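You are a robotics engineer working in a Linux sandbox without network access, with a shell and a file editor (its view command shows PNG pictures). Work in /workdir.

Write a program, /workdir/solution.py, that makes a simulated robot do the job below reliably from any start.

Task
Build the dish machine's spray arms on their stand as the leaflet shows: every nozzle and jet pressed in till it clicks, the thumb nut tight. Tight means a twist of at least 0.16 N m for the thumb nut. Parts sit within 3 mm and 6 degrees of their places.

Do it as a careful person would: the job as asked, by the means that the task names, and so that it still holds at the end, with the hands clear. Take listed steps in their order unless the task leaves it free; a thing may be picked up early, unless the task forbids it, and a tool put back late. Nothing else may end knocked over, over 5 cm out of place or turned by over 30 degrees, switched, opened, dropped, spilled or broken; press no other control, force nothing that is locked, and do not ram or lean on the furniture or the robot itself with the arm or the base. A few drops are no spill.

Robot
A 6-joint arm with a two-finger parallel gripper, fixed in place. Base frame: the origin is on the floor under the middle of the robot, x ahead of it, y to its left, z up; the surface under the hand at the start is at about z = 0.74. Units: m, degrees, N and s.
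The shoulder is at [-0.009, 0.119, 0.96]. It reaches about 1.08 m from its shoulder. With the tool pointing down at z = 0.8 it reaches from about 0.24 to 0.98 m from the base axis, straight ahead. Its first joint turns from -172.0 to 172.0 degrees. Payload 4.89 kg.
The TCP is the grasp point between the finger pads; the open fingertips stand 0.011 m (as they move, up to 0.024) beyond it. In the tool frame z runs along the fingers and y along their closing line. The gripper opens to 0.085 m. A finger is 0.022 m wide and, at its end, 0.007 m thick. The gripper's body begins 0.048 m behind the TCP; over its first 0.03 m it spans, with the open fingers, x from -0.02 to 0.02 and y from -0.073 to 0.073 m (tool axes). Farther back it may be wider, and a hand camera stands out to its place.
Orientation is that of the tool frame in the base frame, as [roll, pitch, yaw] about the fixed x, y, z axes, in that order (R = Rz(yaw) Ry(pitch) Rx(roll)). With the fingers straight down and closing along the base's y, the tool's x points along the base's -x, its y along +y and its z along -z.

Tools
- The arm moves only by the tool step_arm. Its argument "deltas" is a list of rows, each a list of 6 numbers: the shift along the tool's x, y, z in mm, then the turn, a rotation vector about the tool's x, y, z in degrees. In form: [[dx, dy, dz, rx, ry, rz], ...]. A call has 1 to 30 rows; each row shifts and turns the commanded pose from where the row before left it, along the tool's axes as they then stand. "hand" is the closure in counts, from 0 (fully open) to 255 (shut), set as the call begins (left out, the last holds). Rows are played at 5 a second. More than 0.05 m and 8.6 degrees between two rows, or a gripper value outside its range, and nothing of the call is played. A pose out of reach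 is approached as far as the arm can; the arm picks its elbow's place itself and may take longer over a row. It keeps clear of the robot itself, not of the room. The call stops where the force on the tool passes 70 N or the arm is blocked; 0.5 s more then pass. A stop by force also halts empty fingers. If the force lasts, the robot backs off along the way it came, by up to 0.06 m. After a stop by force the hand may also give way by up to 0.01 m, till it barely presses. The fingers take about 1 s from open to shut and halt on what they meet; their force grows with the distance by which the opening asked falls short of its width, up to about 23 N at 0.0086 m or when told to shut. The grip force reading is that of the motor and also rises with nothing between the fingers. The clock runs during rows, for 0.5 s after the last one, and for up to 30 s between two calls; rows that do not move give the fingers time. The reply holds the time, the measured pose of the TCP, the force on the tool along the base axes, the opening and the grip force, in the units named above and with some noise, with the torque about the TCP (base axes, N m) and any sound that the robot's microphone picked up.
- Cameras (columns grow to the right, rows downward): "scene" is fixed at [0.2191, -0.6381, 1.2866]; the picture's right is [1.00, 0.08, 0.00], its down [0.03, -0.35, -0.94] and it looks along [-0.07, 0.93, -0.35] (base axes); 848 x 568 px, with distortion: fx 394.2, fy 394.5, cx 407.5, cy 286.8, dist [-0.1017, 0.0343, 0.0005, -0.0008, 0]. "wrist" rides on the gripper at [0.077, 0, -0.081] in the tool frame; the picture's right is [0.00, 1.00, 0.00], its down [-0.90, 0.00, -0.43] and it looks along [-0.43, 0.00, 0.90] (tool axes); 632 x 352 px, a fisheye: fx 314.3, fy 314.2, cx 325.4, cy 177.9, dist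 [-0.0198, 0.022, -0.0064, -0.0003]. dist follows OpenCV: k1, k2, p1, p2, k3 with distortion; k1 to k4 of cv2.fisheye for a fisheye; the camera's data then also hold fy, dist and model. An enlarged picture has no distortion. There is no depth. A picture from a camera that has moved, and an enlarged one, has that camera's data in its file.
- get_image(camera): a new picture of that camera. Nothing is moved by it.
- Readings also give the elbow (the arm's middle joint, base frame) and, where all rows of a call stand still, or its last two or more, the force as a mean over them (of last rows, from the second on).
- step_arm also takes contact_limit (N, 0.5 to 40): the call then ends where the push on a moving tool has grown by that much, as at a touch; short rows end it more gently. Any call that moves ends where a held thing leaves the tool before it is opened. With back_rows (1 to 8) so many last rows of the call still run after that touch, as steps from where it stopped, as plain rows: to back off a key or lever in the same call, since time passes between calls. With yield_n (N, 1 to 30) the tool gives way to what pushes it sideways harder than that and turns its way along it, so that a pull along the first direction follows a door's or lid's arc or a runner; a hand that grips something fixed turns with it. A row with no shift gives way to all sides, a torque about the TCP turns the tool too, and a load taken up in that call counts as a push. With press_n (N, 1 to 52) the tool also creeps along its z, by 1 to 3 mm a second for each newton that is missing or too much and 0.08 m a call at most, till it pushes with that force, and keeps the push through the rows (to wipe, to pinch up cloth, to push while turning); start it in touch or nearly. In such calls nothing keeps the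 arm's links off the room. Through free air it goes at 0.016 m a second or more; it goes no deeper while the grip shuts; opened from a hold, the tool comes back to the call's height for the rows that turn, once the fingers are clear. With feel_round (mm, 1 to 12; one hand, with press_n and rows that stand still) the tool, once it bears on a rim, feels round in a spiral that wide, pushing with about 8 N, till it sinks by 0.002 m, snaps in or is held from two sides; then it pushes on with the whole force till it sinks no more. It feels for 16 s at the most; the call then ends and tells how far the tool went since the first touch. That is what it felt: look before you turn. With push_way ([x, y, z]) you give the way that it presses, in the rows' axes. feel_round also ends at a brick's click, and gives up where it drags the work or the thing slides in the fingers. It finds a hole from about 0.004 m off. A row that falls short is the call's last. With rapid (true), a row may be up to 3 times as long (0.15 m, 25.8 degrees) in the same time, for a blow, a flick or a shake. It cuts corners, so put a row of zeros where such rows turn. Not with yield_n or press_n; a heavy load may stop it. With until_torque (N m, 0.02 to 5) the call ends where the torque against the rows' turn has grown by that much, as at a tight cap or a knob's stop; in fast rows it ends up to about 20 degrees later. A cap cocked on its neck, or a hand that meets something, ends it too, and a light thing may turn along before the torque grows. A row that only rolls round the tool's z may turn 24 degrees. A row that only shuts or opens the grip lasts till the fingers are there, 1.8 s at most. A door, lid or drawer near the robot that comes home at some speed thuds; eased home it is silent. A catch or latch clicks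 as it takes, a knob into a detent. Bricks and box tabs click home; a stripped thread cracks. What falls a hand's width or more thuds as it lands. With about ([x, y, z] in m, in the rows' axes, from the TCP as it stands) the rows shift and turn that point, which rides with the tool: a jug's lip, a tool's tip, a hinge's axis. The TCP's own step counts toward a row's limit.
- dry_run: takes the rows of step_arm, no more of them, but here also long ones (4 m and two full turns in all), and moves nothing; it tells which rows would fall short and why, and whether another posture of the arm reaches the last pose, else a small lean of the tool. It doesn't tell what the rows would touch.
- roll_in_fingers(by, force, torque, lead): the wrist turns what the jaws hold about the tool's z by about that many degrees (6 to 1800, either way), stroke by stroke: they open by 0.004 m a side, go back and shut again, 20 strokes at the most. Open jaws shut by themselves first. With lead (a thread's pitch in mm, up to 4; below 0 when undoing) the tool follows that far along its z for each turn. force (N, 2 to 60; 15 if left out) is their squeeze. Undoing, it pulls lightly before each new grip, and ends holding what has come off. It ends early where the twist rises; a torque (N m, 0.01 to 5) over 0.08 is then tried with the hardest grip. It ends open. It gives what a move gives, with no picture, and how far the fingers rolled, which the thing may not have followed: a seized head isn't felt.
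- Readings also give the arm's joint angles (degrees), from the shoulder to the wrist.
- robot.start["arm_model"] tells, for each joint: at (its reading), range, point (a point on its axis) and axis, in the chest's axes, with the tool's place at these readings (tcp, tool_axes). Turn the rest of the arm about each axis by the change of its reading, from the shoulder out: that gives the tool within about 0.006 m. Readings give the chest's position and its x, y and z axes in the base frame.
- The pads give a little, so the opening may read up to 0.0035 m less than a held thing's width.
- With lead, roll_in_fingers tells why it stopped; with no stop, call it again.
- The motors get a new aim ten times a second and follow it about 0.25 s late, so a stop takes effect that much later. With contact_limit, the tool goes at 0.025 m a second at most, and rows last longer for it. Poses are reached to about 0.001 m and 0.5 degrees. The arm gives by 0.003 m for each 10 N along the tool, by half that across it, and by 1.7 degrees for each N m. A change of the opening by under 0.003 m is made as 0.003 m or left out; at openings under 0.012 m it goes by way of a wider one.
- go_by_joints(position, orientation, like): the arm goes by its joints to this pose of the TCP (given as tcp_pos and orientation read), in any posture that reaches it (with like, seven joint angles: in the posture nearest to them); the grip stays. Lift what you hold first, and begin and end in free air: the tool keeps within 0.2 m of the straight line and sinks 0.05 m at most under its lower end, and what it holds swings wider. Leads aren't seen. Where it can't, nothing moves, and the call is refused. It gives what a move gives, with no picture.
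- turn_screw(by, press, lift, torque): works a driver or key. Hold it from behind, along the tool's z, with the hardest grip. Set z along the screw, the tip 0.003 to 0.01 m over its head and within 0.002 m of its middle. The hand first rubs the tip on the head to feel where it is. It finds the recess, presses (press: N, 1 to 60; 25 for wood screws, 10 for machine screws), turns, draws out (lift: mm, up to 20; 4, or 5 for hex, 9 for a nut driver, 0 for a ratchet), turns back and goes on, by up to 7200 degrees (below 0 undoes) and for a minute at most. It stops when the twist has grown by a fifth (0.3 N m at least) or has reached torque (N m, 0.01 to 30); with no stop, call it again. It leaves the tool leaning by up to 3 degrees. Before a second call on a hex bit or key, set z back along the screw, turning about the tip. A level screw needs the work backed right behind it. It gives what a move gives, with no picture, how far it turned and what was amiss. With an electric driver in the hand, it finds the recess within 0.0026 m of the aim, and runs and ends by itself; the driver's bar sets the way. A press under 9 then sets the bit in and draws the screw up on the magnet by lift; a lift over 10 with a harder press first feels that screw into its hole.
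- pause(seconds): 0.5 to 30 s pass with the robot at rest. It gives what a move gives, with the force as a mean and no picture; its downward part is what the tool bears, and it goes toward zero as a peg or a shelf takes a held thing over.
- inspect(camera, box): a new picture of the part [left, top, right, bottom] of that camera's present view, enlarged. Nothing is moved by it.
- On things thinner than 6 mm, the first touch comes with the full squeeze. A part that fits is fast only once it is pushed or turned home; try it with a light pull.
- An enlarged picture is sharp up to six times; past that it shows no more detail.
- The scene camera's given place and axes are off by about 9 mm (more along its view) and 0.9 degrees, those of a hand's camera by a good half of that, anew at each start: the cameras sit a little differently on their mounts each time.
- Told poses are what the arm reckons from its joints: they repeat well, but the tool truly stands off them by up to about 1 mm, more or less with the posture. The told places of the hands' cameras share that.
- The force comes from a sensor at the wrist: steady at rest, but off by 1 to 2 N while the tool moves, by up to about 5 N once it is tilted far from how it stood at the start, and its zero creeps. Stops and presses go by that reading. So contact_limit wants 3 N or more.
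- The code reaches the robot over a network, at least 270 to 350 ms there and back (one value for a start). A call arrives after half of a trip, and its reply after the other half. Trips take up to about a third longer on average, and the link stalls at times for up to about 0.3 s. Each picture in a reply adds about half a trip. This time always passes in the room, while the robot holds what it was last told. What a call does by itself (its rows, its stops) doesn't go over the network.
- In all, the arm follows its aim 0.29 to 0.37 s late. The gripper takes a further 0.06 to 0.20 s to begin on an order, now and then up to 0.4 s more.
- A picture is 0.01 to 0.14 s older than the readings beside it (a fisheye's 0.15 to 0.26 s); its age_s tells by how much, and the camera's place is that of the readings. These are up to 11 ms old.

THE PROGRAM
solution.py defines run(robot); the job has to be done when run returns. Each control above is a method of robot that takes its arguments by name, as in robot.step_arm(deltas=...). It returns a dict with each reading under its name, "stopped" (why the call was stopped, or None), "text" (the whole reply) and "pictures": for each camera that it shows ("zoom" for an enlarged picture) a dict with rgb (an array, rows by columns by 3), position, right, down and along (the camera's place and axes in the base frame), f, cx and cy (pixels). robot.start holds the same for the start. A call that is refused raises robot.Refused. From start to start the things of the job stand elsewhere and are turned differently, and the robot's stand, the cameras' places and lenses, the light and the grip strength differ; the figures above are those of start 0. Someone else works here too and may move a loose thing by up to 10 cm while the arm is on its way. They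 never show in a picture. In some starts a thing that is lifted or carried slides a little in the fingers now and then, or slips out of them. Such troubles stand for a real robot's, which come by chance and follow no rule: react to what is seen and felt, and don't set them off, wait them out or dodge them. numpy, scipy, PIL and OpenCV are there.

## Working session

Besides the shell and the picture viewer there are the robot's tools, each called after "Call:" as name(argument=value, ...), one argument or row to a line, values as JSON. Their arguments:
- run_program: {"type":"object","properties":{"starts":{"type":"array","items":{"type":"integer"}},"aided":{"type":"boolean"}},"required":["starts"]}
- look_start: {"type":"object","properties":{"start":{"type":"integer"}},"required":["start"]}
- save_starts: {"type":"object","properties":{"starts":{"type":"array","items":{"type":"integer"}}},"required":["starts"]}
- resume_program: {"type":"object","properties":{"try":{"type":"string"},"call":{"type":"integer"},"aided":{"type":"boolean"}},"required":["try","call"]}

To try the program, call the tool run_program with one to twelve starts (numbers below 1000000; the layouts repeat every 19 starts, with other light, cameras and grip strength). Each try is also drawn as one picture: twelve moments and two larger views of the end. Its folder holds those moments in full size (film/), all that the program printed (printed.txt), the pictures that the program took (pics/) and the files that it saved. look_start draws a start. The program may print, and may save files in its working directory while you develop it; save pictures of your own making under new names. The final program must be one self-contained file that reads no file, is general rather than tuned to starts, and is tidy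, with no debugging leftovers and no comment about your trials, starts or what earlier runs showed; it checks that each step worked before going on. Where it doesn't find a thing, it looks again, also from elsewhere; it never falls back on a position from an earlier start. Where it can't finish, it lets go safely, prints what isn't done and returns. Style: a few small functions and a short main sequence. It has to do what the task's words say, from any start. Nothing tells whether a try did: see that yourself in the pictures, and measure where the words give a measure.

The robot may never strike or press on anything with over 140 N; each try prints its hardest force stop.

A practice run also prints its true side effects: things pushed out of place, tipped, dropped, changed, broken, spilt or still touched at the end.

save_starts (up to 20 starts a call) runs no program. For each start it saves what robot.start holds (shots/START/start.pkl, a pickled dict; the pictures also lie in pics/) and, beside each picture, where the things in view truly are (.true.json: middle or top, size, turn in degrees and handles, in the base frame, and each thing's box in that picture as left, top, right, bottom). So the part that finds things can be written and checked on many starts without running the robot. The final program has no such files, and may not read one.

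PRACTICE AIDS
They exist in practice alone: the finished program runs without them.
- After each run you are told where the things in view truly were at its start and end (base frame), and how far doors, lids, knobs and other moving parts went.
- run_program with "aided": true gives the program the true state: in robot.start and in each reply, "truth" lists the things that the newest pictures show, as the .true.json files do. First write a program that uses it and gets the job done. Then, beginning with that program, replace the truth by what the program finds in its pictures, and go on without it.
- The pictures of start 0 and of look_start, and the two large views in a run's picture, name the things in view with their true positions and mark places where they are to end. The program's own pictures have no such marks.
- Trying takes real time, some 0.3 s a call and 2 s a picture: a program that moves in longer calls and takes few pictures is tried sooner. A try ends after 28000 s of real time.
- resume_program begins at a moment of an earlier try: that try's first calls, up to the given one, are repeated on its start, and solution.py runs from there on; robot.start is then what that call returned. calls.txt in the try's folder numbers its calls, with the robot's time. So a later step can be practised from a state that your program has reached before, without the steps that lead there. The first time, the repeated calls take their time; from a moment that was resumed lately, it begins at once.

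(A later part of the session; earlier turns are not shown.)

```bash
cd /workdir && cat dev/src/50_plan.py dev/src/55_grip.py dev/src/60_job.py
```

```text
# ---------------------------------------------------------------- planning

LINK_RADIUS = 50
BODY_SKIN = skin(BODY_BOXES, 13)
HOVER = 45
STEEPEST_LEAN = 72


@lru_cache
def finger_skin(opening, shut, spacing):
    return skin(finger_boxes(opening, shut), spacing)


def hand_skin(opening):
    return np.vstack([BODY_SKIN, finger_skin(round(opening), 0, 13)])


def in_batches(measure, tools):
    return np.concatenate([np.zeros(0)] + [measure(tools[i:i + 300].astype(np.float32))
                                           for i in range(0, len(tools), 300)])


def lean_of(tools):
    return angle_between(tools[..., :3, 2], -Z)


def turn_between(tools, other):
    traces = np.sum(tools[..., :3, :3] * other[:3, :3], axis=(-1, -2))
    return np.degrees(np.arccos(np.clip((traces - 1) / 2, -1, 1)))


class Planner:
    """Judges tool poses against what is known of the bench."""

    def __init__(self, kinematics, bench):
        self.kinematics, self.bench = kinematics, bench

    def slack(self, tools):
        """The degrees left in the joints' ranges; negative out of reach or near the robot's own column."""
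        joints, links = self.kinematics.solve(tools)
        apart = np.linalg.norm(links[..., :4, :2] - self.kinematics.base[:2], axis=-1).min(-1) > 230
        return np.where(apart, self.kinematics.slack(joints), -1.0)

    def strain(self, tools, headroom):
        """A cost for poses that are awkward there or that much higher up; infinite out of reach."""
        slack = np.minimum(self.slack(tools), self.slack(shifted(tools, headroom * Z)))
        cost = np.maximum(20 - slack, 0) / 4 + np.maximum(lean_of(tools) - 45, 0) / 8
        return np.where((slack > 3) & (lean_of(tools) < STEEPEST_LEAN), cost, np.inf)

    def rise(self, tools, points, relief, margin):
        """How far each pose must rise for the arm's links and these points of the tool to keep a margin."""
        def measure(batch):
            links = relief.gap(self.kinematics.solve(batch)[1], LINK_RADIUS + margin) - LINK_RADIUS
            return margin - np.minimum(relief.gap(apply(batch, points), margin), links)
        return in_batches(measure, tools)

    def airspace(self):
        """The relief to travel over: nowhere lower than a loose part that may have been put there."""
        relief = self.bench.relief(self.bench.things)
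        relief.heights = np.maximum(relief.heights, self.bench.level + 28)
        return relief

    def way(self, line, points):
        """Lifts a close-set line of poses over what is under it; returns the poses to play."""
        line = np.array(line)
        needed = line[:, 2, 3] + np.maximum(self.rise(line, points, self.airspace(), 14), 0)
        steps = np.abs(np.subtract.outer(np.arange(len(line)), np.arange(len(line))))
        lifted = line.copy()
        lifted[:, 2, 3] = (needed - 12 * np.maximum(steps - 2, 0)).max(1)
        if np.isnan(self.kinematics.solve(lifted)[0]).any():
            raise Trouble("no clear way is within reach")
        end = shifted(line[-1], (needed[-1] - line[-1, 2, 3]) * Z)
        poses = [line[0]]
        for target in [lifted[0], *lifted[:-1:2], lifted[-1], lifted[-1], end]:
            count = int(np.linalg.norm(target[:3, 3] - poses[-1][:3, 3]) / 46) + 1
            poses += [between(poses[-1], target, (i + 1) / count) for i in range(count)]
        return poses[1:]

    def viewpoint(self, target, distance, slant, camera, joints, rng):
        """A clear pose from which the camera sees the target at about that slant from straight down."""
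        headings, leans, gazes = grid(np.arange(-150, 151, 30), (-25, -10, 5, 20, 35), (3, 14, 25))
        headings = headings + heading_of(target)
        rays = aimed(target, headings, leans + gazes)[:, :3, 2]
        tools = aimed(target - distance * rays, headings, leans) @ pose(-camera.on_tool[:3, 3])
        relief = self.airspace()
        clear = (self.slack(tools) > 8) & (self.rise(tools, hand_skin(FULL_OPENING), relief, 14) <= 0)
        if not clear.any():
            raise Trouble("there is no clear viewpoint")
        sight = target - np.arange(56, 160, 8)[:, None] * rays[:, None]
        effort = np.abs(self.kinematics.solve(tools)[0] - joints).max(1)
        cost = np.abs(np.abs(leans + gazes) - slant) + effort / 8 + 40 * (relief.gap(sight, 14) < 0)
        return tools[np.argmin(np.where(clear, cost + rng.uniform(0, 5, len(cost)), np.inf))]


class Site:
    """The surroundings of a place where the fingers have to work."""

    def __init__(self, planner, things, around):
        self.planner, self.coarse = planner, planner.bench.relief(things)
        self.fine = planner.bench.relief(things, around)

    def finger_rise(self, tools, opening, shut, margin):
        points = finger_skin(opening, shut, 4)
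        return 1.0 - in_batches(lambda batch: self.fine.gap(apply(batch, points), margin), tools)

    def body_rise(self, tools, margin=8):
        return self.planner.rise(tools, BODY_SKIN, self.coarse, margin)


class Berth(Site):
    """A place for a part, with the poses that the part may take there."""

    def __init__(self, planner, things, kind, poses, headroom=HOVER, short=(1, 6), steepest=STEEPEST_LEAN):
        """short: how far above the place the hand may have to stop, by the plan and at the worst."""
        super().__init__(planner, things, apply(poses[0], kind.middle))
        self.kind, self.poses, self.headroom, self.short, self.steepest = kind, poses, headroom, short, steepest

    def tools(self, held):
        """The tool poses that put a part so held in the berth. A round part may be taken to face any way."""
        if self.kind.faces != 2:
            facing = heading_of(held[2, :3]) if is_endwise(held) else heading_of(held[1, :3]) - 90
            held = held @ flat_pose((0, 0, 0), facing)
        tools = self.poses @ inverse(held)
        return tools[lean_of(tools) < self.steepest]

    def best(self, held, near=None):
        """The cost of the best of those tool poses, that pose, and how far above it the hand has to stop.

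        With near, the pose of a hand that already holds the part, less is asked of the fit.
        """
        tools, planning = self.tools(held), near is None
        tools = tools[lean_of(tools) < self.steepest - 3 * planning]
        cost = self.planner.strain(tools, self.headroom) + 3 * (tools[:, 2, 0] < -0.2)
        tools, cost = tools[np.isfinite(cost)], cost[np.isfinite(cost)]
        if not len(tools):
            return np.inf, None, 0
        width = self.kind.width_in(held)
        short, roomy = (np.maximum(self.finger_rise(tools, width + 8, width, margin), 0) for margin in (1.5, 4))
        cost += short / 2 + 3 * (roomy > short) + (0 if planning else turn_between(tools, near) / 30)
        cost += 2 * (self.body_rise(tools, 12) > short)
        cost[(short > self.short[not planning]) | (self.body_rise(tools, 8 if planning else 4) > short)] = np.inf
        return cost.min(), tools[cost.argmin()], short[cost.argmin()]


def pad_cover(kind, held):
    """The mm of a part's side that lie between the pads, for each of its poses in the tool's frame."""
    along = np.arange(-84, 85, 6) if kind in ARMS else [0]
    x, z = grid(along, np.arange(kind.band[0] + 0.25, kind.band[1], 0.5))
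    points = apply(held, np.c_[x, 0 * x, z]).reshape(len(held), len(along), len(z) // len(along), 3)
    inside = (np.abs(points[..., 0]) < PAD_HALF - 1) & (points[..., 2] < fingertip(kind.width) - 0.5)
    return inside.sum(-1).max(-1) / 2


def upward(tools):
    """The steepest way up along the pads."""
    return unit(Z - tools[:, 2:3, 1] * tools[:, :3, 1])


def side_grips(thing):
    """Tool poses that pinch a part's sides from every direction and reach as deep as is of use."""
    kind, up = thing.kind, thing.pose[2, :3]
    length = kind.band[1] - kind.band[0]
    if thing.lies:
        spins, shifts, depth = heading_of(up) + np.array([0, 180]), np.arange(-24, 25, 1.5), kind.width / 2
    else:
        spins = np.arange(0, 360, 360 / kind.faces) if kind.faces else heading_of(up) + np.arange(0, 360, 15)
        shifts, depth = np.arange(-2, 3) * 4, min(length, 16) - length / 2
    spin, slant, shift = grid(spins, np.arange(-180, 180, 7.5), np.arange(-60, 61, 10) if kind in ARMS else shifts)
    return reaching(thing.pose @ aimed(kind.middle, spin, slant), shift, depth, kind.width)


def end_grips(thing):
    """Tool poses that pinch a lying part by its two ends."""
    kind = thing.kind
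    side, slant, shift = grid((-90, 90), np.arange(-180, 180, 7.5), np.arange(-15, 16, 3))
    tools = thing.pose @ pose(Z * kind.height / 2, turn(Z, slant) @ turn(X, side))
    return reaching(tools, shift, kind.width / 2, kind.height)


def reaching(tools, shift, depth, width):
    """Shifts tool poses level along the pads, and sets the fingertips that deep under the TCP's place."""
    tools = shifted(tools, shift[:, None] * np.cross(tools[:, :3, 1], upward(tools)) - depth * upward(tools))
    return tools[lean_of(tools) < 55] @ pose(-fingertip(width) * Z)


def grip_cost(thing, tools):
    """Prefers grips that cover much of the part near its middle, with the camera looking along its axis."""
    kind, held = thing.kind, inverse(tools) @ thing.pose
    cover, middle = pad_cover(kind, held), apply(held, kind.middle)
    if is_endwise(held).any():
        inset = np.minimum(PAD_HALF - np.abs(middle[:, 0]), fingertip(kind.height) - middle[:, 2])
        return np.where(inset > 2, 5 + np.maximum(7 - inset, 0), np.inf)
    cost = np.maximum(min(kind.band[1] - kind.band[0] - 3, 12) - cover, 0) + np.abs(middle[:, 0]) / 8
    if kind in PLUGS:
        corners = apply(inverse(held), box((-PAD_HALF, PAD_HALF), (0,), (fingertip(kind.width),)))
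        cost += np.maximum(kind.band[0] - corners[..., 2].min(1) - 2, 0) / 2
    else:
        slant = np.degrees(np.arctan2(held[:, 0, 2], np.abs(held[:, 2, 2])))
        cost += np.abs(slant - (0 if kind is NUT else 30)) / 8
    return np.where(cover >= 3.5, cost, np.inf)


@dataclass
class Grip:
    tool: np.ndarray
    opening: float
    cost: float


def clear_grips(planner, things, thing):
    """The grips on a part that touch nothing else, best first."""
    site, grips = Site(planner, [other for other in things if other is not thing], thing.middle), []
    site.coarse = planner.bench.relief(things)
    families = [(side_grips(thing), thing.kind.width)] + [(end_grips(thing), thing.kind.height)] * int(thing.lies)
    for (rough, width), (room, margin, penalty) in product(families, ((5, 3, 0), (3, 1.5, 3))):
        rough = rough[np.isfinite(planner.strain(rough, HOVER))]
        rise = site.finger_rise(rough, width + 2 * room, width, margin)
        tools = shifted(rough, upward(rough) * (np.maximum(rise, 0) / upward(rough)[:, 2])[:, None])[rise < 25]
        cost = grip_cost(thing, tools) + planner.strain(tools, HOVER) + penalty
        tools, cost = tools[np.isfinite(cost)], cost[np.isfinite(cost)]
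        clear = (site.body_rise(tools) <= 0) & (site.finger_rise(tools, width + 2 * room, width, margin) < 0.3)
        grips += [Grip(tool, width + 2 * room, value) for tool, value in zip(tools[clear], cost[clear])]
    return sorted(grips, key=lambda grip: grip.cost)


def choose_grip(grips, thing, berth):
    """The best of the grips with which the part can also be put in the berth; None if there is none."""
    best, least = None, np.inf
    for grip in islice((grip for grip in grips if len(berth.tools(inverse(grip.tool) @ thing.pose))), 200):
        if grip.cost < least - 1:
            cost = grip.cost + berth.best(inverse(grip.tool) @ thing.pose)[0]
            if cost < least:
                best, least = Grip(grip.tool, grip.opening, cost), cost
    return best


def seats(bench, kind):
    """The poses in which the things of one kind are to end."""
    carrier = PLUGS.get(kind, kind)
    base = bench.stand @ flat_pose(carrier.seat * Z, 90 if carrier is RINSE_ARM else 0)
    if kind not in PLUGS:
        return [base]
    return [base @ pose((x, 0, kind.seat - carrier.seat)) for x in sorted(carrier.holes, key=abs)]


def built_before(bench, kind):
    """The things that will be on the stand when the turn of this kind comes."""
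    return [Thing(earlier, seat, True) for earlier in ORDER[:ORDER.index(kind)] for seat in seats(bench, earlier)]


def seat_berth(planner, things, kind, seat):
    poses = seat @ flat_pose((0, 0, 0), np.arange(0, 360, 180 if kind in ARMS else 15))
    if kind in PLUGS:
        return Berth(planner, things, kind, poses, short=(5, 6.5))
    if kind is SLEEVE:
        poses = np.vstack([poses, poses @ pose(kind.height * Z, turn(X, 180))])
    return Berth(planner, things, kind, poses, SPINDLE.height - kind.seat + HOVER, steepest=9 if kind is NUT else 53)


def spare_berths(planner, things, thing):
    """Free places on the bench, best first, where a part can be laid so that it is then easy to grip."""
    bench, kind = planner.bench, thing.kind
    lying = kind in PLUGS or (kind is SLEEVE and thing.lies)
    rests = pose(Z * kind.width / 2, turn(Y, 90) @ turn(Z, [0, 180])) if lying else pose(kind.middle)[None]
    rests = flat_pose((0, 0, 0), np.arange(0, 360, 20))[:, None] @ rests @ pose(-kind.middle)
    relief = bench.relief(things + built_before(bench, NUT))
    relief.heights[bench.bare == 0] += 2
    spots = bench.patch.points(np.argwhere(bench.bare[::6, ::6])[:, ::-1] * 6, bench.level)
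    cost = np.linalg.norm(spots - thing.middle, axis=1) / 100 + np.abs(np.linalg.norm(spots[:, :2], axis=1) - 660) / 50
    cost += sum(2 * (relief.near(spots, margin) > bench.level + 1) for margin in (56, 72, 96))
    cost[relief.near(spots, 40) > bench.level + 1] = np.inf
    for _ in range(12):
        spot = spots[cost.argmin()]
        if np.isinf(cost.min()):
            return
        cost[np.linalg.norm(spots - spot, axis=1) < 70] = np.inf
        poses = shifted(rests, spot).reshape(-1, 4, 4)
        later = poses[:, None] @ aimed(kind.middle, [0, 180], -50 if lying else -30) @ pose(-fingertip(kind.width) * Z)
        later = later[np.arange(len(poses)), lean_of(later).argmin(1)]
        easy = (planner.strain(later, HOVER) < 1) & (planner.rise(shifted(later, 12 * Z), BODY_SKIN, relief, 14) <= 0)
        easy &= relief.near(apply(poses, skin(kind.solids, 10)), 24).max(1) < bench.level + 1
        if easy.any():
            yield Berth(planner, things, kind, poses[easy])


# ---------------------------------------------------------------- looking around

class Worker:
    """The arm at the bench: it knows what is there and what it holds, and finds its own way."""

    def __init__(self, robot):
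        self.arm, self.rng = Arm(robot), np.random.default_rng(0)
        self.bench = self.planner = self.held = None

    def travel(self, goal, opening=None):
        """Goes to the goal, or to the lowest pose above it that is well clear of everything."""
        points = [hand_skin(max(self.arm.opening, opening or 0))]
        if self.held:
            points.append(apply(self.held.pose, skin(self.held.kind.solids, 10)))
        line = [self.arm.aim, *self.arm.line(self.arm.aim, goal, stride=20)]
        self.arm.land(self.planner.way(line, np.vstack(points)), opening)

    def holds(self):
        width = self.held.kind.width_in(self.held.pose) if self.held else np.inf
        return width - 4.5 < self.arm.opening < width + 2.5

    def check_hold(self):
        if not self.holds():
            raise Trouble(f"the {self.held.kind.name} is not in the fingers")

    def view(self, target, distance, half_width, slant):
        """A picture of a place from a clear viewpoint."""
        arm = self.arm
        self.travel(self.planner.viewpoint(target, distance, slant, arm.camera, arm.joints, self.rng), FULL_OPENING)
        return arm.picture(target, half_width)

    def look(self, target, distance=240, half_width=110, slant=12):
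        """Takes a picture of a place and notes the small parts that it shows."""
        view = self.view(target, distance, half_width, slant)
        self.bench.update(view)
        return view


def high_pose(heading):
    """A pose well above the bench from which the camera looks out along a heading."""
    return aimed(turn(Z, heading) @ X * 540 + Z * (BENCH_LEVEL + 400), heading, 12)


def from_above(arm, heading, radii, half_width):
    """Pictures of places along a heading, taken from high up; none if the arm cannot turn that far."""
    try:
        arm.move(high_pose(heading), FULL_OPENING)
    except Trouble:
        return []
    return [arm.picture(turn(Z, heading) @ X * radius + Z * BENCH_LEVEL, half_width) for radius in radii]


def find_stand(arm):
    views = [arm.picture(apply(arm.pose, 350 * Z), 450)]
    ahead = heading_of(arm.pose[:3, 3])
    for heading in (None, 0, 40, -40, 75, -75):
        if heading is not None:
            views += from_above(arm, heading + ahead / 4, [600], 500)
        arm.camera.balance(views)
        stand = find_large(views[-1:], STAND, [], Patch(views[-1].tool[:3, 3], 700, 4), BENCH_LEVEL)
        if stand:
            return stand
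    raise Trouble("the stand was not found")


def touch_level(arm, stand):
    """The height of the bench, from a light touch on the tip of the spindle."""
    tip = apply(stand.pose, Z * (SPINDLE.height + fingertip(0)))
    arm.move(aimed(tip + 60 * Z, heading_of(tip), 0), 0)
    arm.move(shifted(arm.aim, -45 * Z))
    short = arm.descend(shifted(arm.aim, -25 * Z), limit=4)
    level = arm.pose[2, 3] - fingertip(0) - SPINDLE.height
    arm.lift(80)
    if short < 3:
        raise Trouble("the spindle is not where the pictures put it")
    return level


def calibrate(arm, stand):
    """Views the stand from several sides and solves for its pose and the camera's mount together."""
    target, views = stand.pose[:3, 3] + 30 * Z, []
    for heading, lean, gaze, distance in ((140, 0, 18, 330), (70, -15, 5, 300), (0, 25, 5, 350),
                                          (-140, -10, 10, 330), (-70, 10, 20, 330), (0, -20, 25, 290)):
        heading += heading_of(target)
        eye = target - distance * aimed(target, heading, lean + gaze)[:3, 2]
        arm.move(aimed(eye, heading, lean) @ pose(-arm.camera.on_tool[:3, 3]), FULL_OPENING)
        views.append(arm.picture(target, 190))
    hidden, heading = [view.hand for view in views], heading_of(stand.pose[:3, 0])
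    stand.pose, support = fit(views, STAND, flat_pose([*stand.pose[:2, 3], BENCH_LEVEL], heading), (15, 2, 0.1, 3),
                              (24, 20, 16, 12, 12, 8, 5, 3, 2), hidden, calibrate=True)
    if support < 0.5:
        raise Trouble("the stand could not be measured")
    guess = flat_pose([*stand.pose[:2, 3], touch_level(arm, stand)], heading_of(stand.pose[:3, 0]))
    stand.pose, _ = fit(views, STAND, guess, (2, 0.01, 0.002, 1), (3, 2, 2, 1, 1), hidden, calibrate=True)
    return views


def sweep(worker, views=()):
    """Maps the whole bench from above."""
    bench, views = worker.bench, list(views)
    headings = heading_of(bench.stand[:3, 3]) + np.arange(-2, 3) * 26 + worker.rng.uniform(-6, 6)
    worker.travel(high_pose(heading_of(worker.arm.pose[:3, 3])), FULL_OPENING)
    for heading in headings:
        views += from_above(worker.arm, heading, (520, 860), 290)
    bench.chart(views)
    for view in views:
        bench.update(view)


def look_closer(worker):
    """Takes a close picture of every small part that has only been seen from afar."""
    visited = []
    while len(visited) < 40:
        blurred = [thing for thing in worker.bench.loose(*SMALL)
                   if thing not in visited and thing.view and thing.view.scale(thing.middle) < SHARP]
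        if not blurred:
            return
        visited.append(min(blurred, key=lambda thing: np.linalg.norm(thing.middle - worker.arm.pose[:3, 3])))
        with suppress(Trouble):
            worker.look(visited[-1].middle)


def survey(worker):
    """Finds the stand, calibrates the camera on it and maps the bench."""
    stand = find_stand(worker.arm)
    views = calibrate(worker.arm, stand)
    worker.bench = Bench(stand)
    worker.planner = Planner(worker.arm.kinematics, worker.bench)
    sweep(worker, views)
    look_closer(worker)


def search(worker, kind):
    """Looks for a loose part of that kind: where one was last seen, from above, and then all over."""
    bench = worker.bench
    last = np.r_[bench.last_seen.get(kind, bench.stand[:3, 3])[:2], bench.level + 10]
    spots = bench.patch.points(np.argwhere(bench.top[10::45, 10::45])[:, ::-1] * 45 + 10, bench.level + 10)
    spots = sorted(spots, key=lambda spot: np.linalg.norm(spot - last))
    looks = [(last, 330, 190, slant) for slant in (10, 45, 45)] + [None] + [(spot, 280, 150, 30) for spot in spots]
    for look in [None] * 3 if kind in ARMS else looks:
        if bench.loose(kind):
            return
        with suppress(Trouble):
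            worker.look(*look) if look else sweep(worker)
    if not bench.loose(kind):
        raise Trouble(f"no loose {kind.name} was found")


def examine(worker, thing):
    """Looks closely at a part before it is gripped; returns the picture."""
    bench = worker.bench
    if thing.kind in ARMS:
        view = worker.look(thing.middle, 370, 270)
        found = find_large([view], thing.kind, bench.others(thing), Patch(thing.middle, 340, 3), bench.level)
        if found:
            thing.pose = found.pose
            return view
    else:
        for _ in range(3):
            view = worker.look(thing.middle)
            if thing not in bench.things or thing.view is view:
                break
        if thing in bench.things and thing.view is view:
            return view
    if thing in bench.things:
        bench.forget(thing)
    raise Trouble(f"the {thing.kind.name} is no longer there")
```

```bash
cd /workdir && cat dev/src/70_handle.py; for f in dev/tails/log.py dev/tails/trace.py dev/tails/bare.py dev/tails/exp.py dev/data.py dev/cmp.py dev/ed.py dev/build.sh; do echo "#### $f"; cat $f; done
```

```text
# ---------------------------------------------------------------- handling one part

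DETENT = 5.0
THREAD_LEAD = 1.5
NUT_TORQUE = 0.3


def measure_again(worker, thing, first):
    """Measures a part in a picture from where the hand is, together with an earlier view of it."""
    kind, others = thing.kind, worker.bench.others(thing)
    views = [first, worker.arm.picture(thing.middle, 170 if kind in ARMS else 45)]
    hidden = [view.cover(others, thing.middle[2]) for view in views]
    doubt = (2, 0.1, 0.05, 1) if kind in ARMS else (2, 0.5, 1 if kind is NUT else 8, 8)
    if fit(views[1:], kind, thing.pose, doubt, (3, 2, 1.2), hidden[1:])[1] < 0.35:
        raise Trouble(f"the {kind.name} is not where it was")
    thing.pose, _ = fit(views, kind, thing.pose, doubt, (3, 2, 1.2, 1), hidden)


def measure_in_hand(worker):
    """Finds how the part sits between the fingers, also if it has slid there; returns the picture."""
    arm, held, kind = worker.arm, worker.held, worker.held.kind
    worker.check_hold()
    view = arm.picture(apply(arm.pose, held.middle), 120 if kind in ARMS else 45)
    gap = kind.width_in(held.pose) - 1
    hidden, fits = view.mask([apply(view.tool, solid) for solid in finger_boxes(gap, gap)]), []
    for slide, tilt in [(0, 0), *product((-6, 0, 6), (-15, 0, 15))]:
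        guess = pose(held.middle + slide * unit(X + 0.76 * Z), turn(Y, tilt)) @ shifted(held.pose, -held.middle)
        fits.append(fit([view], kind, view.tool @ guess, (2, 1, 1, 4), (4, 3, 2, 1.2, 0.8), [hidden], view.tool[:3, 1]))
        if fits[0][1] > 0.65:
            break
    T, held.quality = max(fits, key=lambda result: result[1])
    if held.quality < 0.3:
        raise Trouble(f"the {kind.name} does not sit well in the fingers")
    held.pose = inverse(view.tool) @ T
    return view


def take(worker, thing, grip, view):
    """Grips a part that the view has just shown, and lifts it."""
    arm, kind = worker.arm, thing.kind
    worker.travel(shifted(grip.tool, HOVER * Z), FULL_OPENING)
    on_part = inverse(thing.pose) @ grip.tool
    measure_again(worker, thing, view)
    tool = thing.pose @ on_part
    worker.travel(shifted(tool, 25 * Z), grip.opening)
    if arm.descend(tool) > 3:
        raise Trouble(f"the fingers met something over the {kind.name}")
    arm.set_opening(0)
    held = inverse(arm.pose) @ thing.pose
    worker.held = Thing(kind, shifted(held, -apply(held, Z * kind.height / 2)[1] * Y))
    worker.bench.forget(thing)
    worker.check_hold()
    arm.lift(30)
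    measure_in_hand(worker)


def aim_for(worker, berth):
    """The tool pose that puts the held part in the berth, and how far above it the hand has to stop."""
    cost, tool, short = berth.best(worker.held.pose, near=worker.arm.pose)
    if np.isinf(cost):
        raise Trouble(f"the {berth.kind.name} cannot be put down the way it is held")
    return tool, short


def let_go(worker):
    """Opens the fingers a little and lifts them clear."""
    worker.arm.set_opening(worker.arm.opening + 9)
    worker.held = None
    worker.arm.lift(30)


def lay_down(worker, berth):
    """Sets the held part down on the bench, and notes where it is then."""
    arm = worker.arm
    worker.travel(aim_for(worker, berth)[0])
    measure_in_hand(worker)
    tool, _ = aim_for(worker, berth)
    worker.travel(tool)
    if not 1.5 < arm.descend(shifted(tool, -5 * Z), limit=4) < 12:
        raise Trouble(f"the bench was not felt under the {berth.kind.name}")
    worker.check_hold()
    worker.bench.things.append(Thing(berth.kind, tool @ worker.held.pose))
    let_go(worker)


def hole_shift(worker, view, kind, seat):
    """How far the picture shows an arm's hole to be from its place in the plan."""
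    carrier = worker.bench.of(PLUGS[kind])[0]
    hidden = view.cover(worker.bench.others(carrier) + [Thing(kind, view.tool @ worker.held.pose)], carrier.top)
    T, support = fit([view], carrier.kind, carrier.pose, (1.5, 0.1, 0.02, 0.5), (3, 2, 1.2, 1), [hidden])
    return (T @ inverse(carrier.pose) @ seat - seat)[:3, 3] * [1, 1, 0] * (support > 0.4)


def likeliest_offset(misses):
    """Where a hole most probably is, given the offsets at which it was not."""
    cells = np.stack(grid(np.linspace(-4, 4, 33), np.linspace(-4, 4, 33), [0]), 1)
    chance = np.exp(-dot(cells, cells) / 2.5)
    for miss in misses:
        chance *= 1 - 0.9 * np.exp(-(np.linalg.norm((cells - miss)[:, :2], axis=1) / 0.9) ** 4)
    return cells[chance.argmax()]


def sink(arm, goal, enough):
    """Lowers the tool as long as it gains depth, giving way to chamfers; returns the mm that are left."""
    left = arm.descend(goal, limit=4)
    for _ in range(12):
        if left < min(enough, 1):
            break
        before, left = left, arm.descend(shifted(arm.aim, (goal - arm.aim)[2, 3] * Z), limit=5)
        if before - left < 0.35:
            break
    return left


def work_in(worker, tool, enough):
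    """Lowers the held part toward a pose, and tries beside it where it sticks; True if it gets low enough."""
    arm, goal, misses = worker.arm, tool, []
    for attempt in range(10):
        left = sink(arm, goal, enough)
        worker.check_hold()
        if left < enough:
            return True
        if worker.held.kind in ARMS and left < 18:
            spindle, angle = worker.bench.stand[:3, 3], 0.7 * (attempt // 2 + 1) * (-1) ** attempt
            goal = pose(spindle, turn(Z, angle)) @ shifted(tool, -spindle)
        else:
            misses.append((arm.pose - tool)[:3, 3])
            goal = shifted(tool, likeliest_offset(misses))
        arm.land([shifted(arm.aim, 4 * Z), shifted(goal, (left + 2.5) * Z)])
    return False


def insert(worker, berth):
    """Puts the held part over its seat and lowers it there."""
    arm, kind = worker.arm, berth.kind
    entry = kind.band[0] if kind in PLUGS else SPINDLE.height - kind.seat
    for _ in range(4):
        worker.travel(shifted(aim_for(worker, berth)[0], (entry + 20) * Z))
        view = measure_in_hand(worker)
        tool, short = aim_for(worker, berth)
        if turn_between(tool, arm.pose) > 10:
            continue
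        if kind in PLUGS:
            tool = shifted(tool, hole_shift(worker, view, kind, berth.poses[0]))
        arm.move(shifted(tool, (entry + 4) * Z))
        depth, enough = (max(short, 2), DETENT + 2.5) if kind in PLUGS else (short - 1, entry - 1 if kind is NUT else short + 4)
        if work_in(worker, shifted(tool, depth * Z), enough - depth):
            return let_go(worker)
        arm.lift(max(tool[2, 3] + entry + 20 - arm.pose[2, 3], 20))
    raise Trouble(f"the {kind.name} would not go in")


def height_over_seat(worker, kind, seat):
    """Looks for a part on a seat; returns how many mm above home it is, or None if there is none."""
    bench, middle = worker.bench, apply(seat, kind.middle)
    view = worker.view(middle, *((330, 200) if kind in ARMS else (200, 50)), slant=40)
    hidden, results = view.cover(bench.things, middle[2] + 3), []
    for height in (0, 4, 8, 13):
        T, quality = fit([view], kind, shifted(seat, height * Z), (1, 3, 1, 0.5 if kind in ARMS else 25),
                         (3, 2, 1.2), [hidden])
        if kind.tint:
            quality *= likeness(view, kind, T, blobs(view, kind, hidden), hidden)[0]
        results.append((quality * (np.linalg.norm((T - seat)[:2, 3]) < 3), (T - seat)[2, 3]))
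    quality, height = max(results)
    return height if quality > 0.4 else None


def reach_from_above(worker, place, opening, headings):
    """Brings the hand, pointing straight down, over a place on the stand; returns the pose to go down to."""
    tools = aimed(place + fingertip(opening) * Z, headings, 0)
    site = Site(worker.planner, worker.bench.things, place)
    cost = worker.planner.strain(tools, HOVER) + turn_between(tools, worker.arm.pose) / 60
    cost[np.maximum(site.finger_rise(tools, opening, opening, 3), site.body_rise(tools)) > 0] = np.inf
    if np.isinf(cost.min()):
        raise Trouble("there is no room for the hand")
    worker.travel(tools[cost.argmin()], opening)
    return tools[cost.argmin()]


def press_home(worker, kind, seat):
    """Pushes a nozzle or jet with the shut fingertips until it has clicked."""
    arm = worker.arm
    tool = reach_from_above(worker, apply(seat, kind.height * Z), 0, np.arange(0, 360, 15))
    arm.heard.clear()
    if not -1.5 < arm.descend(shifted(tool, -3 * Z), limit=4) - 3 < DETENT + 3:
        raise Trouble(f"no {kind.name} stands in the hole")
    for force in (20, 28, 38):
        arm.push(force)
        home = arm.pose[2, 3] - tool[2, 3] < 1.8
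        if home and arm.heard:
            break
    arm.lift(50)
    if not home:
        raise Trouble(f"the {kind.name} did not click home")


def tighten(worker, seat, height):
    """Screws the nut down until it takes the torque."""
    arm = worker.arm
    place = apply(seat, (height + 4) * Z)
    tool = reach_from_above(worker, place, NUT.width + 12, np.arange(0, 360, 15))
    if arm.descend(tool) > 3:
        raise Trouble("the fingers met something over the thumb nut")
    for _ in range(5):
        arm.call("roll_in_fingers", by=1800, force=15, torque=NUT_TORQUE, lead=THREAD_LEAD)
        print(arm.reading["text"][-420:])
        if "torque" in (arm.reading["stopped"] or ""):
            break
    arm.lift(50)


# ---------------------------------------------------------------- the job

def set_aside(worker, thing, view):
    """Moves a part that the view has just shown to a free place where it is easy to grip."""
    planner, bench = worker.planner, worker.bench
    grips = clear_grips(planner, bench.things, thing)
    for berth in spare_berths(planner, bench.others(thing), thing) if grips else ():
        grip = choose_grip(grips, thing, berth)
        if grip:
            take(worker, thing, grip, view)
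            return lay_down(worker, berth)
    raise Trouble(f"there is no room to grip the {thing.kind.name}")


def recover(worker):
    """After a step has failed: gets the hand clear and empty, and notes where a lost part may be."""
    arm, bench = worker.arm, worker.bench
    if worker.held and not worker.holds():
        bench.last_seen[worker.held.kind] = apply(arm.pose, worker.held.middle)
        arm.set_opening(max(arm.opening, worker.held.kind.width_in(worker.held.pose)) + 6)
        worker.held = None
    arm.lift(30)
    if worker.held:
        carried = Thing(worker.held.kind, arm.pose @ worker.held.pose)
        for berth in spare_berths(worker.planner, bench.things, carried):
            with suppress(Trouble):
                return lay_down(worker, berth)
            if not worker.holds():
                return recover(worker)


def is_in_the_way(worker, thing):
    """Whether a part would be hard to see or to grip once the things before it are on the stand."""
    bench = worker.bench
    built = built_before(bench, thing.kind)
    if bench.relief(built).near(thing.middle, 110) < bench.level + 40:
        return False
    grips = clear_grips(worker.planner, bench.of(STAND, SPINDLE, BOARD, LEAFLET) + built, thing)
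    return not grips or grips[0].cost > 6 or bench.relief(built).near(thing.middle, 24) > bench.level + 40


def clear_the_stand(worker):
    """Moves the parts aside that the arms would come to lie over."""
    for _ in range(24):
        waiting = [thing for thing in worker.bench.loose(*SMALL) if thing.tries < 2 and is_in_the_way(worker, thing)]
        if not waiting:
            return
        thing = min(waiting, key=lambda thing: thing.tries)
        thing.tries += 1
        try:
            set_aside(worker, thing, examine(worker, thing))
        except Trouble as trouble:
            print(trouble)
            recover(worker)


def deliver(worker, kind, seat):
    """Brings a loose part of that kind to the seat, by way of a better place on the bench if need be."""
    planner, bench = worker.planner, worker.bench

    def plan(thing):
        berth = seat_berth(planner, bench.others(thing), kind, seat)
        return berth, choose_grip(clear_grips(planner, bench.things, thing), thing, berth)

    for _ in range(3):
        search(worker, kind)
        thing = min(bench.loose(kind), key=lambda thing: getattr(plan(thing)[1], "cost", 30) + 10 * thing.tries)
        thing.tries += 1
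        view = examine(worker, thing)
        berth, grip = plan(thing)
        if grip and grip.cost < 12:
            take(worker, thing, grip, view)
            return insert(worker, berth)
        set_aside(worker, thing, view)
    raise Trouble(f"the {kind.name} could not be brought to its place")


def install(worker, kind, seat):
    """Seats one part and makes it fast, checking each step and trying again where one fails."""
    height = None
    for attempt in range(10):
        try:
            if attempt % 3 == 2:
                sweep(worker)
            if attempt:
                height = height_over_seat(worker, kind, seat)
            if height is None:
                deliver(worker, kind, seat)
                height = height_over_seat(worker, kind, seat)
            if height is None:
                raise Trouble(f"the {kind.name} is not on its seat")
            if kind in PLUGS:
                press_home(worker, kind, seat)
            elif kind is NUT:
                tighten(worker, seat, height)
            elif height > 2.5:
                raise Trouble(f"the {kind.name} is not down on its seat")
            worker.bench.things.append(Thing(kind, seat, seated=True))
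            return
        except Trouble as trouble:
            print(trouble)
            recover(worker)
    raise Trouble(f"the {kind.name} could not be fitted")


def run(robot):
    worker = Worker(robot)
    try:
        survey(worker)
        clear_the_stand(worker)
        for kind in ORDER:
            for seat in seats(worker.bench, kind):
                install(worker, kind, seat)
    except Trouble as trouble:
        print(f"Not finished: {trouble}.")
#### dev/tails/log.py


import pickle, time, re
np.set_printoptions(precision=1, suppress=True, linewidth=200)
_call = Arm.call
CALLS = [0]
VERBOSE = [False]


def _logged(self, control, **a):
    before = self.aim
    r = _call(self, control, **a)
    CALLS[0] += 1
    rd = self.reading
    if VERBOSE[0] or (r and 'as much as was asked' not in r):
        opts = {k: v for k, v in a.items() if k != "deltas"}
        print(f"  [{CALLS[0]}] {control} n{len(a.get('deltas', []))} {opts} pos {self.pose[:3, 3]} F {np.array(rd['wrist_force'])} T {np.round(rd['torque'], 2).tolist()} w {self.opening:.1f} stop {r}")
    extra = [l for l in rd["text"].split("\n") if not re.match(r"(clock|tcp_pos|orientation|wrist_force|torque|gripper_|joint angles|elbow|chest)", l)]
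    if extra and (VERBOSE[0] or any("heard" in l and "snap" not in l for l in extra)):
        print("     text:", " | ".join(extra)[:400])
    return r


Arm.call = _logged
_picture = Arm.picture


def _pic(self, *a):
    v = _picture(self, *a)
    CALLS[0] += 1
    v.name = CALLS[0]
    return v


Arm.picture = _pic


def show(name, view, things):
    s = 1
    im = view.rgb[..., ::-1].copy()
    for t in things:
        if t.kind.tint:
            for u, v in outline(view, t.kind, t.pose, 6)[1]:
                cv2.circle(im, (int(u * 16), int(v * 16)), 14, (0, 255, 0), -1, cv2.LINE_AA, 4)
        for m in t.kind.marks:
            for u, v in trace(view, t.pose, m, 6)[1]:
                if abs(u) < 2000 and abs(v) < 2000:
                    cv2.circle(im, (int(u * 16), int(v * 16)), 14, (255, 0, 255), -1, cv2.LINE_AA, 4)
    cv2.imwrite(f"o_{CALLS[0]:03d}_{name}.png", im)


def rv(T):
    return Rotation.from_matrix(T[:3, :3]).as_rotvec(degrees=True)
#### dev/tails/trace.py


def _wrap(name, before=None, after=None):
    f = globals()[name]

    def g(*a, **k):
        if before:
            print(f"[{CALLS[0]}] {name}", before(*a, **k))
        r = f(*a, **k)
        if after:
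            s = after(r, *a, **k)
            if s is not None:
                print(f"[{CALLS[0]}] {name} ->", s)
        return r
    globals()[name] = g


def _th(t):
    return f"{t.kind.name} {t.middle} tilt {angle_between(t.axis, Z):.0f} q{t.quality:.2f}"


def _tool(T):
    return f"lean {lean_of(T):.0f}{'T' if T[2, 0] > 0 else 'U'}"


def _held(w):
    h = w.held
    return f"mid {h.middle} slant {np.degrees(np.arctan2(h.axis[0], -h.axis[2])):.1f} skew {np.degrees(h.axis[1]):.1f} q{h.quality:.2f} w{w.arm.opening:.1f}"


def _dump(w, name):
    b = w.bench
    pickle.dump((w.arm.camera.error, w.arm.camera.gain, b.top + b.bare, b.ground, [(x.kind.name, x.pose) for x in b.things]), open(name, "wb"))


def _inhand(r, w):
    show("hand", r, [Thing(w.held.kind, r.tool @ w.held.pose)])
    return _held(w)


def _again(r, w, t, v):
    return _th(t)


def _survey(r, w):
    _dump(w, "bench.pkl")
    e = w.arm.camera.error
    return f"stand {w.bench.stand[:3, 3]} cam {e[:3, 3]} {rv(e)} counts {[len(w.bench.of(k)) for k in (BOARD, LEAFLET, *ORDER)]} cpu {time.process_time():.0f}"


_wrap("survey", after=_survey)
_wrap("sweep", before=lambda w, *a: "")
_wrap("examine", after=lambda r, w, t: _th(t))
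_wrap("set_aside", before=lambda w, t, v: (_dump(w, f"b{CALLS[0]}.pkl"), t.kind.name)[1])
_wrap("take", before=lambda w, t, g, v: f"{_tool(g.tool)} cost {g.cost:.1f} room {g.opening - t.kind.width_in(inverse(g.tool) @ t.pose):.0f}{' END' if is_endwise(inverse(g.tool) @ t.pose) else ''} cover {pad_cover(t.kind, (inverse(g.tool) @ t.pose)[None])[0]}")
_wrap("measure_again", after=_again)
_wrap("measure_in_hand", before=None, after=_inhand)
_wrap("hole_shift", after=lambda r, *a: r)
_wrap("sink", after=lambda r, arm, goal, e: f"left {r:.1f} at {arm.pose[:2, 3]} track {(arm.pose - goal)[:2, 3]}")
_wrap("work_in", after=lambda r, w, tool, e: f"{r} {_tool(tool)} off {w.arm.pose[:3, 3] - tool[:3, 3]} enough {e:.1f} F {np.array(w.arm.reading['wrist_force'])}")
_wrap("height_over_seat", after=lambda r, w, k, s: f"{k.name} {r if r is None else round(r, 1)}")
_wrap("press_home", after=lambda r, w, *a: f"{w.arm.heard}")
_wrap("install", after=lambda r, w, k, s: f"DONE {k.name} t {w.arm.reading['clock']:.0f} cpu {time.process_time():.0f}")
_push = Arm.push


def _pushed(self, force, poses=None, **o):
    p = self.pose
    _push(self, force, poses, **o)
    extra = [l for l in self.reading["text"].split("\n") if not re.match(r"(clock|tcp_pos|orientation|wrist_force|torque|gripper_|joint|elbow|chest|mean force)", l)]
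    print(f"[{CALLS[0]}]   push {force} {o} moved {self.pose[:3, 3] - p[:3, 3]} z {self.pose[2, 3]:.1f} F {np.array(self.reading['wrist_force'])} {' '.join(extra)[:200]}")


Arm.push = _pushed


_pic0 = Arm.picture
_W = []
_init = Worker.__init__


def _init2(self, robot):
    _init(self, robot)
    _W.append(self)


Worker.__init__ = _init2
_STATES = {}


def _state():
    w = _W[-1] if _W else None
    if w and w.bench:
        _STATES[CALLS[0]] = dict(things=[(x.kind.name, x.pose, x.seated) for x in w.bench.things], aim=w.arm.aim, opening=w.arm.opening,
                                 held=w.held and (w.held.kind.name, w.held.pose))
        pickle.dump(_STATES, open("states.pkl", "wb"))


_call1 = Arm.call


def _call2(self, control, **a):
    _state()
    return _call1(self, control, **a)


Arm.call = _call2
_wrap("lay_down", after=lambda r, w, b: f"{w.bench.things[-1].middle}")
#### dev/tails/bare.py


KINDS = {k.name: k for k in (STAND, SPINDLE, BOARD, LEAFLET, *ORDER)}


def load_worker(robot, folder, call):
    """The worker as it was after that call of an earlier try."""
    import os
    folder = "/workdir/runs/" + folder
    e, g, top, ground, th = pickle.load(open(folder + "/bench.pkl", "rb"))
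    state = dict(things=[(a, b, False) for a, b in th], held=None, aim=None)
    if os.path.exists(folder + "/states.pkl"):
        states = pickle.load(open(folder + "/states.pkl", "rb"))
        state = states[min(k for k in states if k >= call)]
    start = pickle.load(open(f"/workdir/shots/{int(folder.split('start')[-1]) % 19}/start.pkl", "rb"))
    w = Worker.__new__(Worker)
    arm = w.arm = Arm.__new__(Arm)
    arm.robot, arm.reading, arm.heard = robot, robot.start, []
    arm.aim = arm.pose if state["aim"] is None else state["aim"]
    arm.kinematics = Kinematics(start)
    arm.camera = Camera(start, pose(np.array(start["tcp_pos"]) * 1000, Rotation.from_euler("xyz", start["orientation"], degrees=True).as_matrix()))
    arm.camera.error, arm.camera.gain = e, g
    things = [Thing(KINDS[a], b, c) for a, b, c in state["things"]]
    b = w.bench = Bench(things[0])
    b.top, b.bare, b.ground, b.things = np.minimum(top, 1), np.maximum(top - 1, 0), ground, things
    w.planner, w.rng = Planner(arm.kinematics, b), np.random.default_rng(0)
    w.held = state["held"] and Thing(KINDS[state["held"][0]], state["held"][1])
    CALLS[0] = call
    _W.append(w)
    _dump(w, "bench.pkl")
    return w
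#### dev/tails/exp.py


def run(robot):
    survey(Worker(robot))
#### dev/data.py
import sys, json, glob, pickle, cv2, numpy as np
sys.path.insert(0,'/workdir/dev')
import lib
from lib import *
from mont import mont
def load(path):
    path=path.replace('.png','')
    d=json.load(open(path+'.json'))
    for k in ('position','right','down','along'): d[k]=np.array(d[k],float)
    d['rgb']=cv2.imread(path+'.png')[...,::-1].copy()
    return d
def start_of(n): return pickle.load(open(f'/workdir/shots/{n}/start.pkl','rb'))
def tool_of(s): return pose(np.array(s['tcp_pos'])*1000, Rotation.from_euler('xyz',s['orientation'],degrees=True).as_matrix())
def survey(n):
    s=start_of(n); cam=Camera(s,tool_of(s))
    files=[f for r in ('009','010','011','012') for f in sorted(glob.glob(f'/workdir/runs/{r}_start{n}/pics/*zoom.png'))]
    return [View(load(f),cam,85.0) for f in files]
def truth(n):
    out=[]
    for c in ('scene','wrist'):
        for t in json.load(open(f'/workdir/shots/{n}/pics/000_{c}.true.json'))['things']:
            if not any(t['name']==o['name'] and t['centre']==o['centre'] for o in out): out.append(t)
    return out
def overlay(view,things,im=None,col=(0,255,0),s=1):
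    if im is None: im=cv2.resize(view.rgb[...,::-1],None,fx=s,fy=s,interpolation=cv2.INTER_CUBIC)
    for t in things:
        for solid in t.solids:
            px=(view.project(solid)+0.5)*s-0.5
            if np.abs(px).max()>5000: continue
            cv2.polylines(im,[cv2.convexHull(np.round(px*16).astype(np.int32))],True,col,1,cv2.LINE_AA,4)
        for m in t.kind.marks:
            px=(view.project(apply(t.pose,m))+0.5)*s-0.5
            if np.abs(px).max()>5000: continue
            cv2.polylines(im,[np.round(px*16).astype(np.int32)],True,(255,0,255),1,cv2.LINE_AA,4)
    return im
def run_views(folder, n=None):
    n=int(folder.split('start')[-1].strip('/')) if n is None else n
    s=start_of(n%19)
    cam=Camera(s,tool_of(s))
    files=sorted(glob.glob(f'{folder}/pics/*zoom.png'))
    vs=[View(load(f),cam,85.0) for f in files]
    for v,f in zip(vs,files): v.name=f.split('/')[-1][:3]
    return vs
def rv(T): return np.round(Rotation.from_matrix(T[:3,:3]).as_rotvec(degrees=True),2)
KINDS={k.name:k for k in (STAND,SPINDLE,BOARD,LEAFLET,*ORDER)}
def run_pics(folder):
    """views of a run by call number, with that run's calibration"""
    vs=run_views(folder)
    calls=[int(l.split()[0]) for l in open(folder+'/calls.txt') if 'inspect' in l]
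    try:
        e,g,top,ground,th=pickle.load(open(folder+'/bench.pkl','rb'))
        vs[0].camera.error,vs[0].camera.gain=e,g
    except FileNotFoundError: th=[]
    return dict(zip(calls,vs)),[Thing(KINDS[a],b) for a,b in th]
def dots(im,view,pts,col=(0,255,0),s=1):
    for u,v in (view.project(pts)+0.5)*s-0.5:
        if abs(u)<3000 and abs(v)<3000: cv2.circle(im,(int(u*16),int(v*16)),12,col,-1,cv2.LINE_AA,4)
#### dev/cmp.py
import sys; sys.path.insert(0,'/workdir/dev')
from data import *
def compare(n, things, verbose=True):
    s=''; used=set(); errs=[]
    for t in truth(n%19):
        k=KINDS[t['name']]; c=np.array(t['centre'])*1000
        cand=[(np.linalg.norm(apply(x.pose,Z*k.height/2)-c),i) for i,x in enumerate(things) if x.kind is k]
        if not cand or min(cand)[0]>12: s+=f' MISS {k.name} {c};'; continue
        d,i=min(cand); used.add(i); x=things[i]; errs.append(apply(x.pose,Z*k.height/2)-c)
        tilt=angle_between(x.axis,Z)
        if d>3 or abs(tilt-t['tilt'])>10: s+=f' {k.name} {c} d{np.round(errs[-1],1)} tilt {tilt:.0f}/{t["tilt"]} q{x.quality:.2f};'
    for i,x in enumerate(things):
        if i not in used and x.kind in ORDER: s+=f' FALSE {x.kind.name} {np.round(x.middle)} q{x.quality:.2f};'
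    errs=np.array(errs)
    return s+f' | mean {np.round(errs.mean(0),1)} sd {np.round(errs.std(0),1)}'
if __name__=='__main__':
    for f in sys.argv[1:]:
        n=int(f.split('start')[-1].split('/')[0])
        e,g,top,ground,th=pickle.load(open(f,'rb'))
        print(f,compare(n,[Thing(KINDS[a],b) for a,b in th]))
#### dev/ed.py
def sub(p,a,b,new):
    p='/workdir/dev/'+p; s=open(p).read(); i=s.index(a); j=s.index(b,i) if b else len(s); open(p,'w').write(s[:i]+new+s[j:])
def rep(p,a,b):
    p='/workdir/dev/'+p; s=open(p).read(); assert a in s,a; open(p,'w').write(s.replace(a,b))
HD,SH,V,D,B,A,P,G,J,H=['src/'+x+'.py' for x in '00_head 10_shapes 20_vision 30_detect 35_bench 40_arm 50_plan 55_grip 60_job 70_handle'.split()]
T='tails/trace.py'
#### dev/build.sh
#!/bin/bash
# build.sh [tail.py ...] : solution.py = src + tails ; dev/lib.py = src
cd /workdir; cat dev/src/*.py > dev/lib.py; cat dev/lib.py "$@" > solution.py; python3 -m py_compile solution.py
```

```bash
cd /workdir && python3 dev/cmp.py runs/023_*/bench.pkl; ls runs/023_start19 runs/023_start19/pics | head -80; cat runs/023_start19/calls.txt | cut -c1-100 | tail -5
```

```text
runs/023_start19/bench.pkl  MISS spacer sleeve [813. 435. 757.]; | mean [-0.1  0.4  1. ] sd [0.3 0.4 0.7]
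runs/023_start20/bench.pkl  | mean [ 0.2 -1.2  1.9] sd [0.6 0.6 0.2]
runs/023_start21/bench.pkl  MISS thrust bearing [548.  39. 745.]; MISS spacer sleeve [ 838. -109.  753.]; MISS top washer [467.  81. 744.]; | mean [-0.4 -0.5  0.6] sd [0.3 0.3 0.1]
runs/023_start22/bench.pkl  MISS thrust bearing [367. 158. 745.]; MISS spacer sleeve [493.   0. 753.]; | mean [ 0.2 -0.3  0.9] sd [0.3 0.4 0.2]
runs/023_start23/bench.pkl  | mean [ 0.2 -0.1  0.9] sd [0.5 0.6 0.4]
runs/023_start24/bench.pkl  | mean [ 0.1 -0.2  0.9] sd [0.4 0.6 0.2]
runs/023_start25/bench.pkl  top washer [ 595. -321.  750.] d[-0.6 -1.1 -4.2] tilt 22/21 q0.00; | mean [-0.1 -0.2  0.7] sd [0.4 0.4 1.3]
runs/023_start26/bench.pkl  MISS thrust bearing [454.  35. 745.]; | mean [-0.4 -0.1  0.9] sd [0.5 0.6 0.2]
runs/023_start27/bench.pkl  MISS spacer sleeve [528.  59. 757.]; FALSE thumb nut [777. 115. 750.] q0.00; | mean [-0.1  0.3  1. ] sd [0.4 0.4 0.1]
runs/023_start28/bench.pkl  FALSE spacer sleeve [1111. -254.  754.] q0.00; FALSE spacer sleeve [1112. -292.  754.] q0.00; | mean [0.8 0.1 1. ] sd [0.6 0.5 0.2]
runs/023_start19:
bench.pkl
calls.txt
film
film.png
pics
printed.txt
solution.py
states.pkl

runs/023_start19/pics:
000_scene.json
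000_scene.png
000_wrist.json
000_wrist.png
001_zoom.json
001_zoom.png
004_zoom.json
004_zoom.png
006_zoom.json
006_zoom.png
009_zoom.json
009_zoom.png
012_zoom.json
012_zoom.png
014_zoom.json
014_zoom.png
017_zoom.json
017_zoom.png
026_zoom.json
026_zoom.png
027_zoom.json
027_zoom.png
030_zoom.json
030_zoom.png
031_zoom.json
031_zoom.png
033_zoom.json
033_zoom.png
034_zoom.json
034_zoom.png
037_zoom.json
037_zoom.png
038_zoom.json
038_zoom.png
040_zoom.json
040_zoom.png
041_zoom.json
041_zoom.png
044_zoom.json
044_zoom.png
046_zoom.json
046_zoom.png
049_zoom.json
049_zoom.png
051_zoom.json
051_zoom.png
054_zoom.json
054_zoom.png
056_zoom.json
056_zoom.png
059_zoom.json
059_zoom.png
061_zoom.json
061_zoom.png
45 115.2 s inspect
46 118.9 s step_arm
47 119.3 s inspect
48 123.8 s step_arm
49 124.2 s inspect
```

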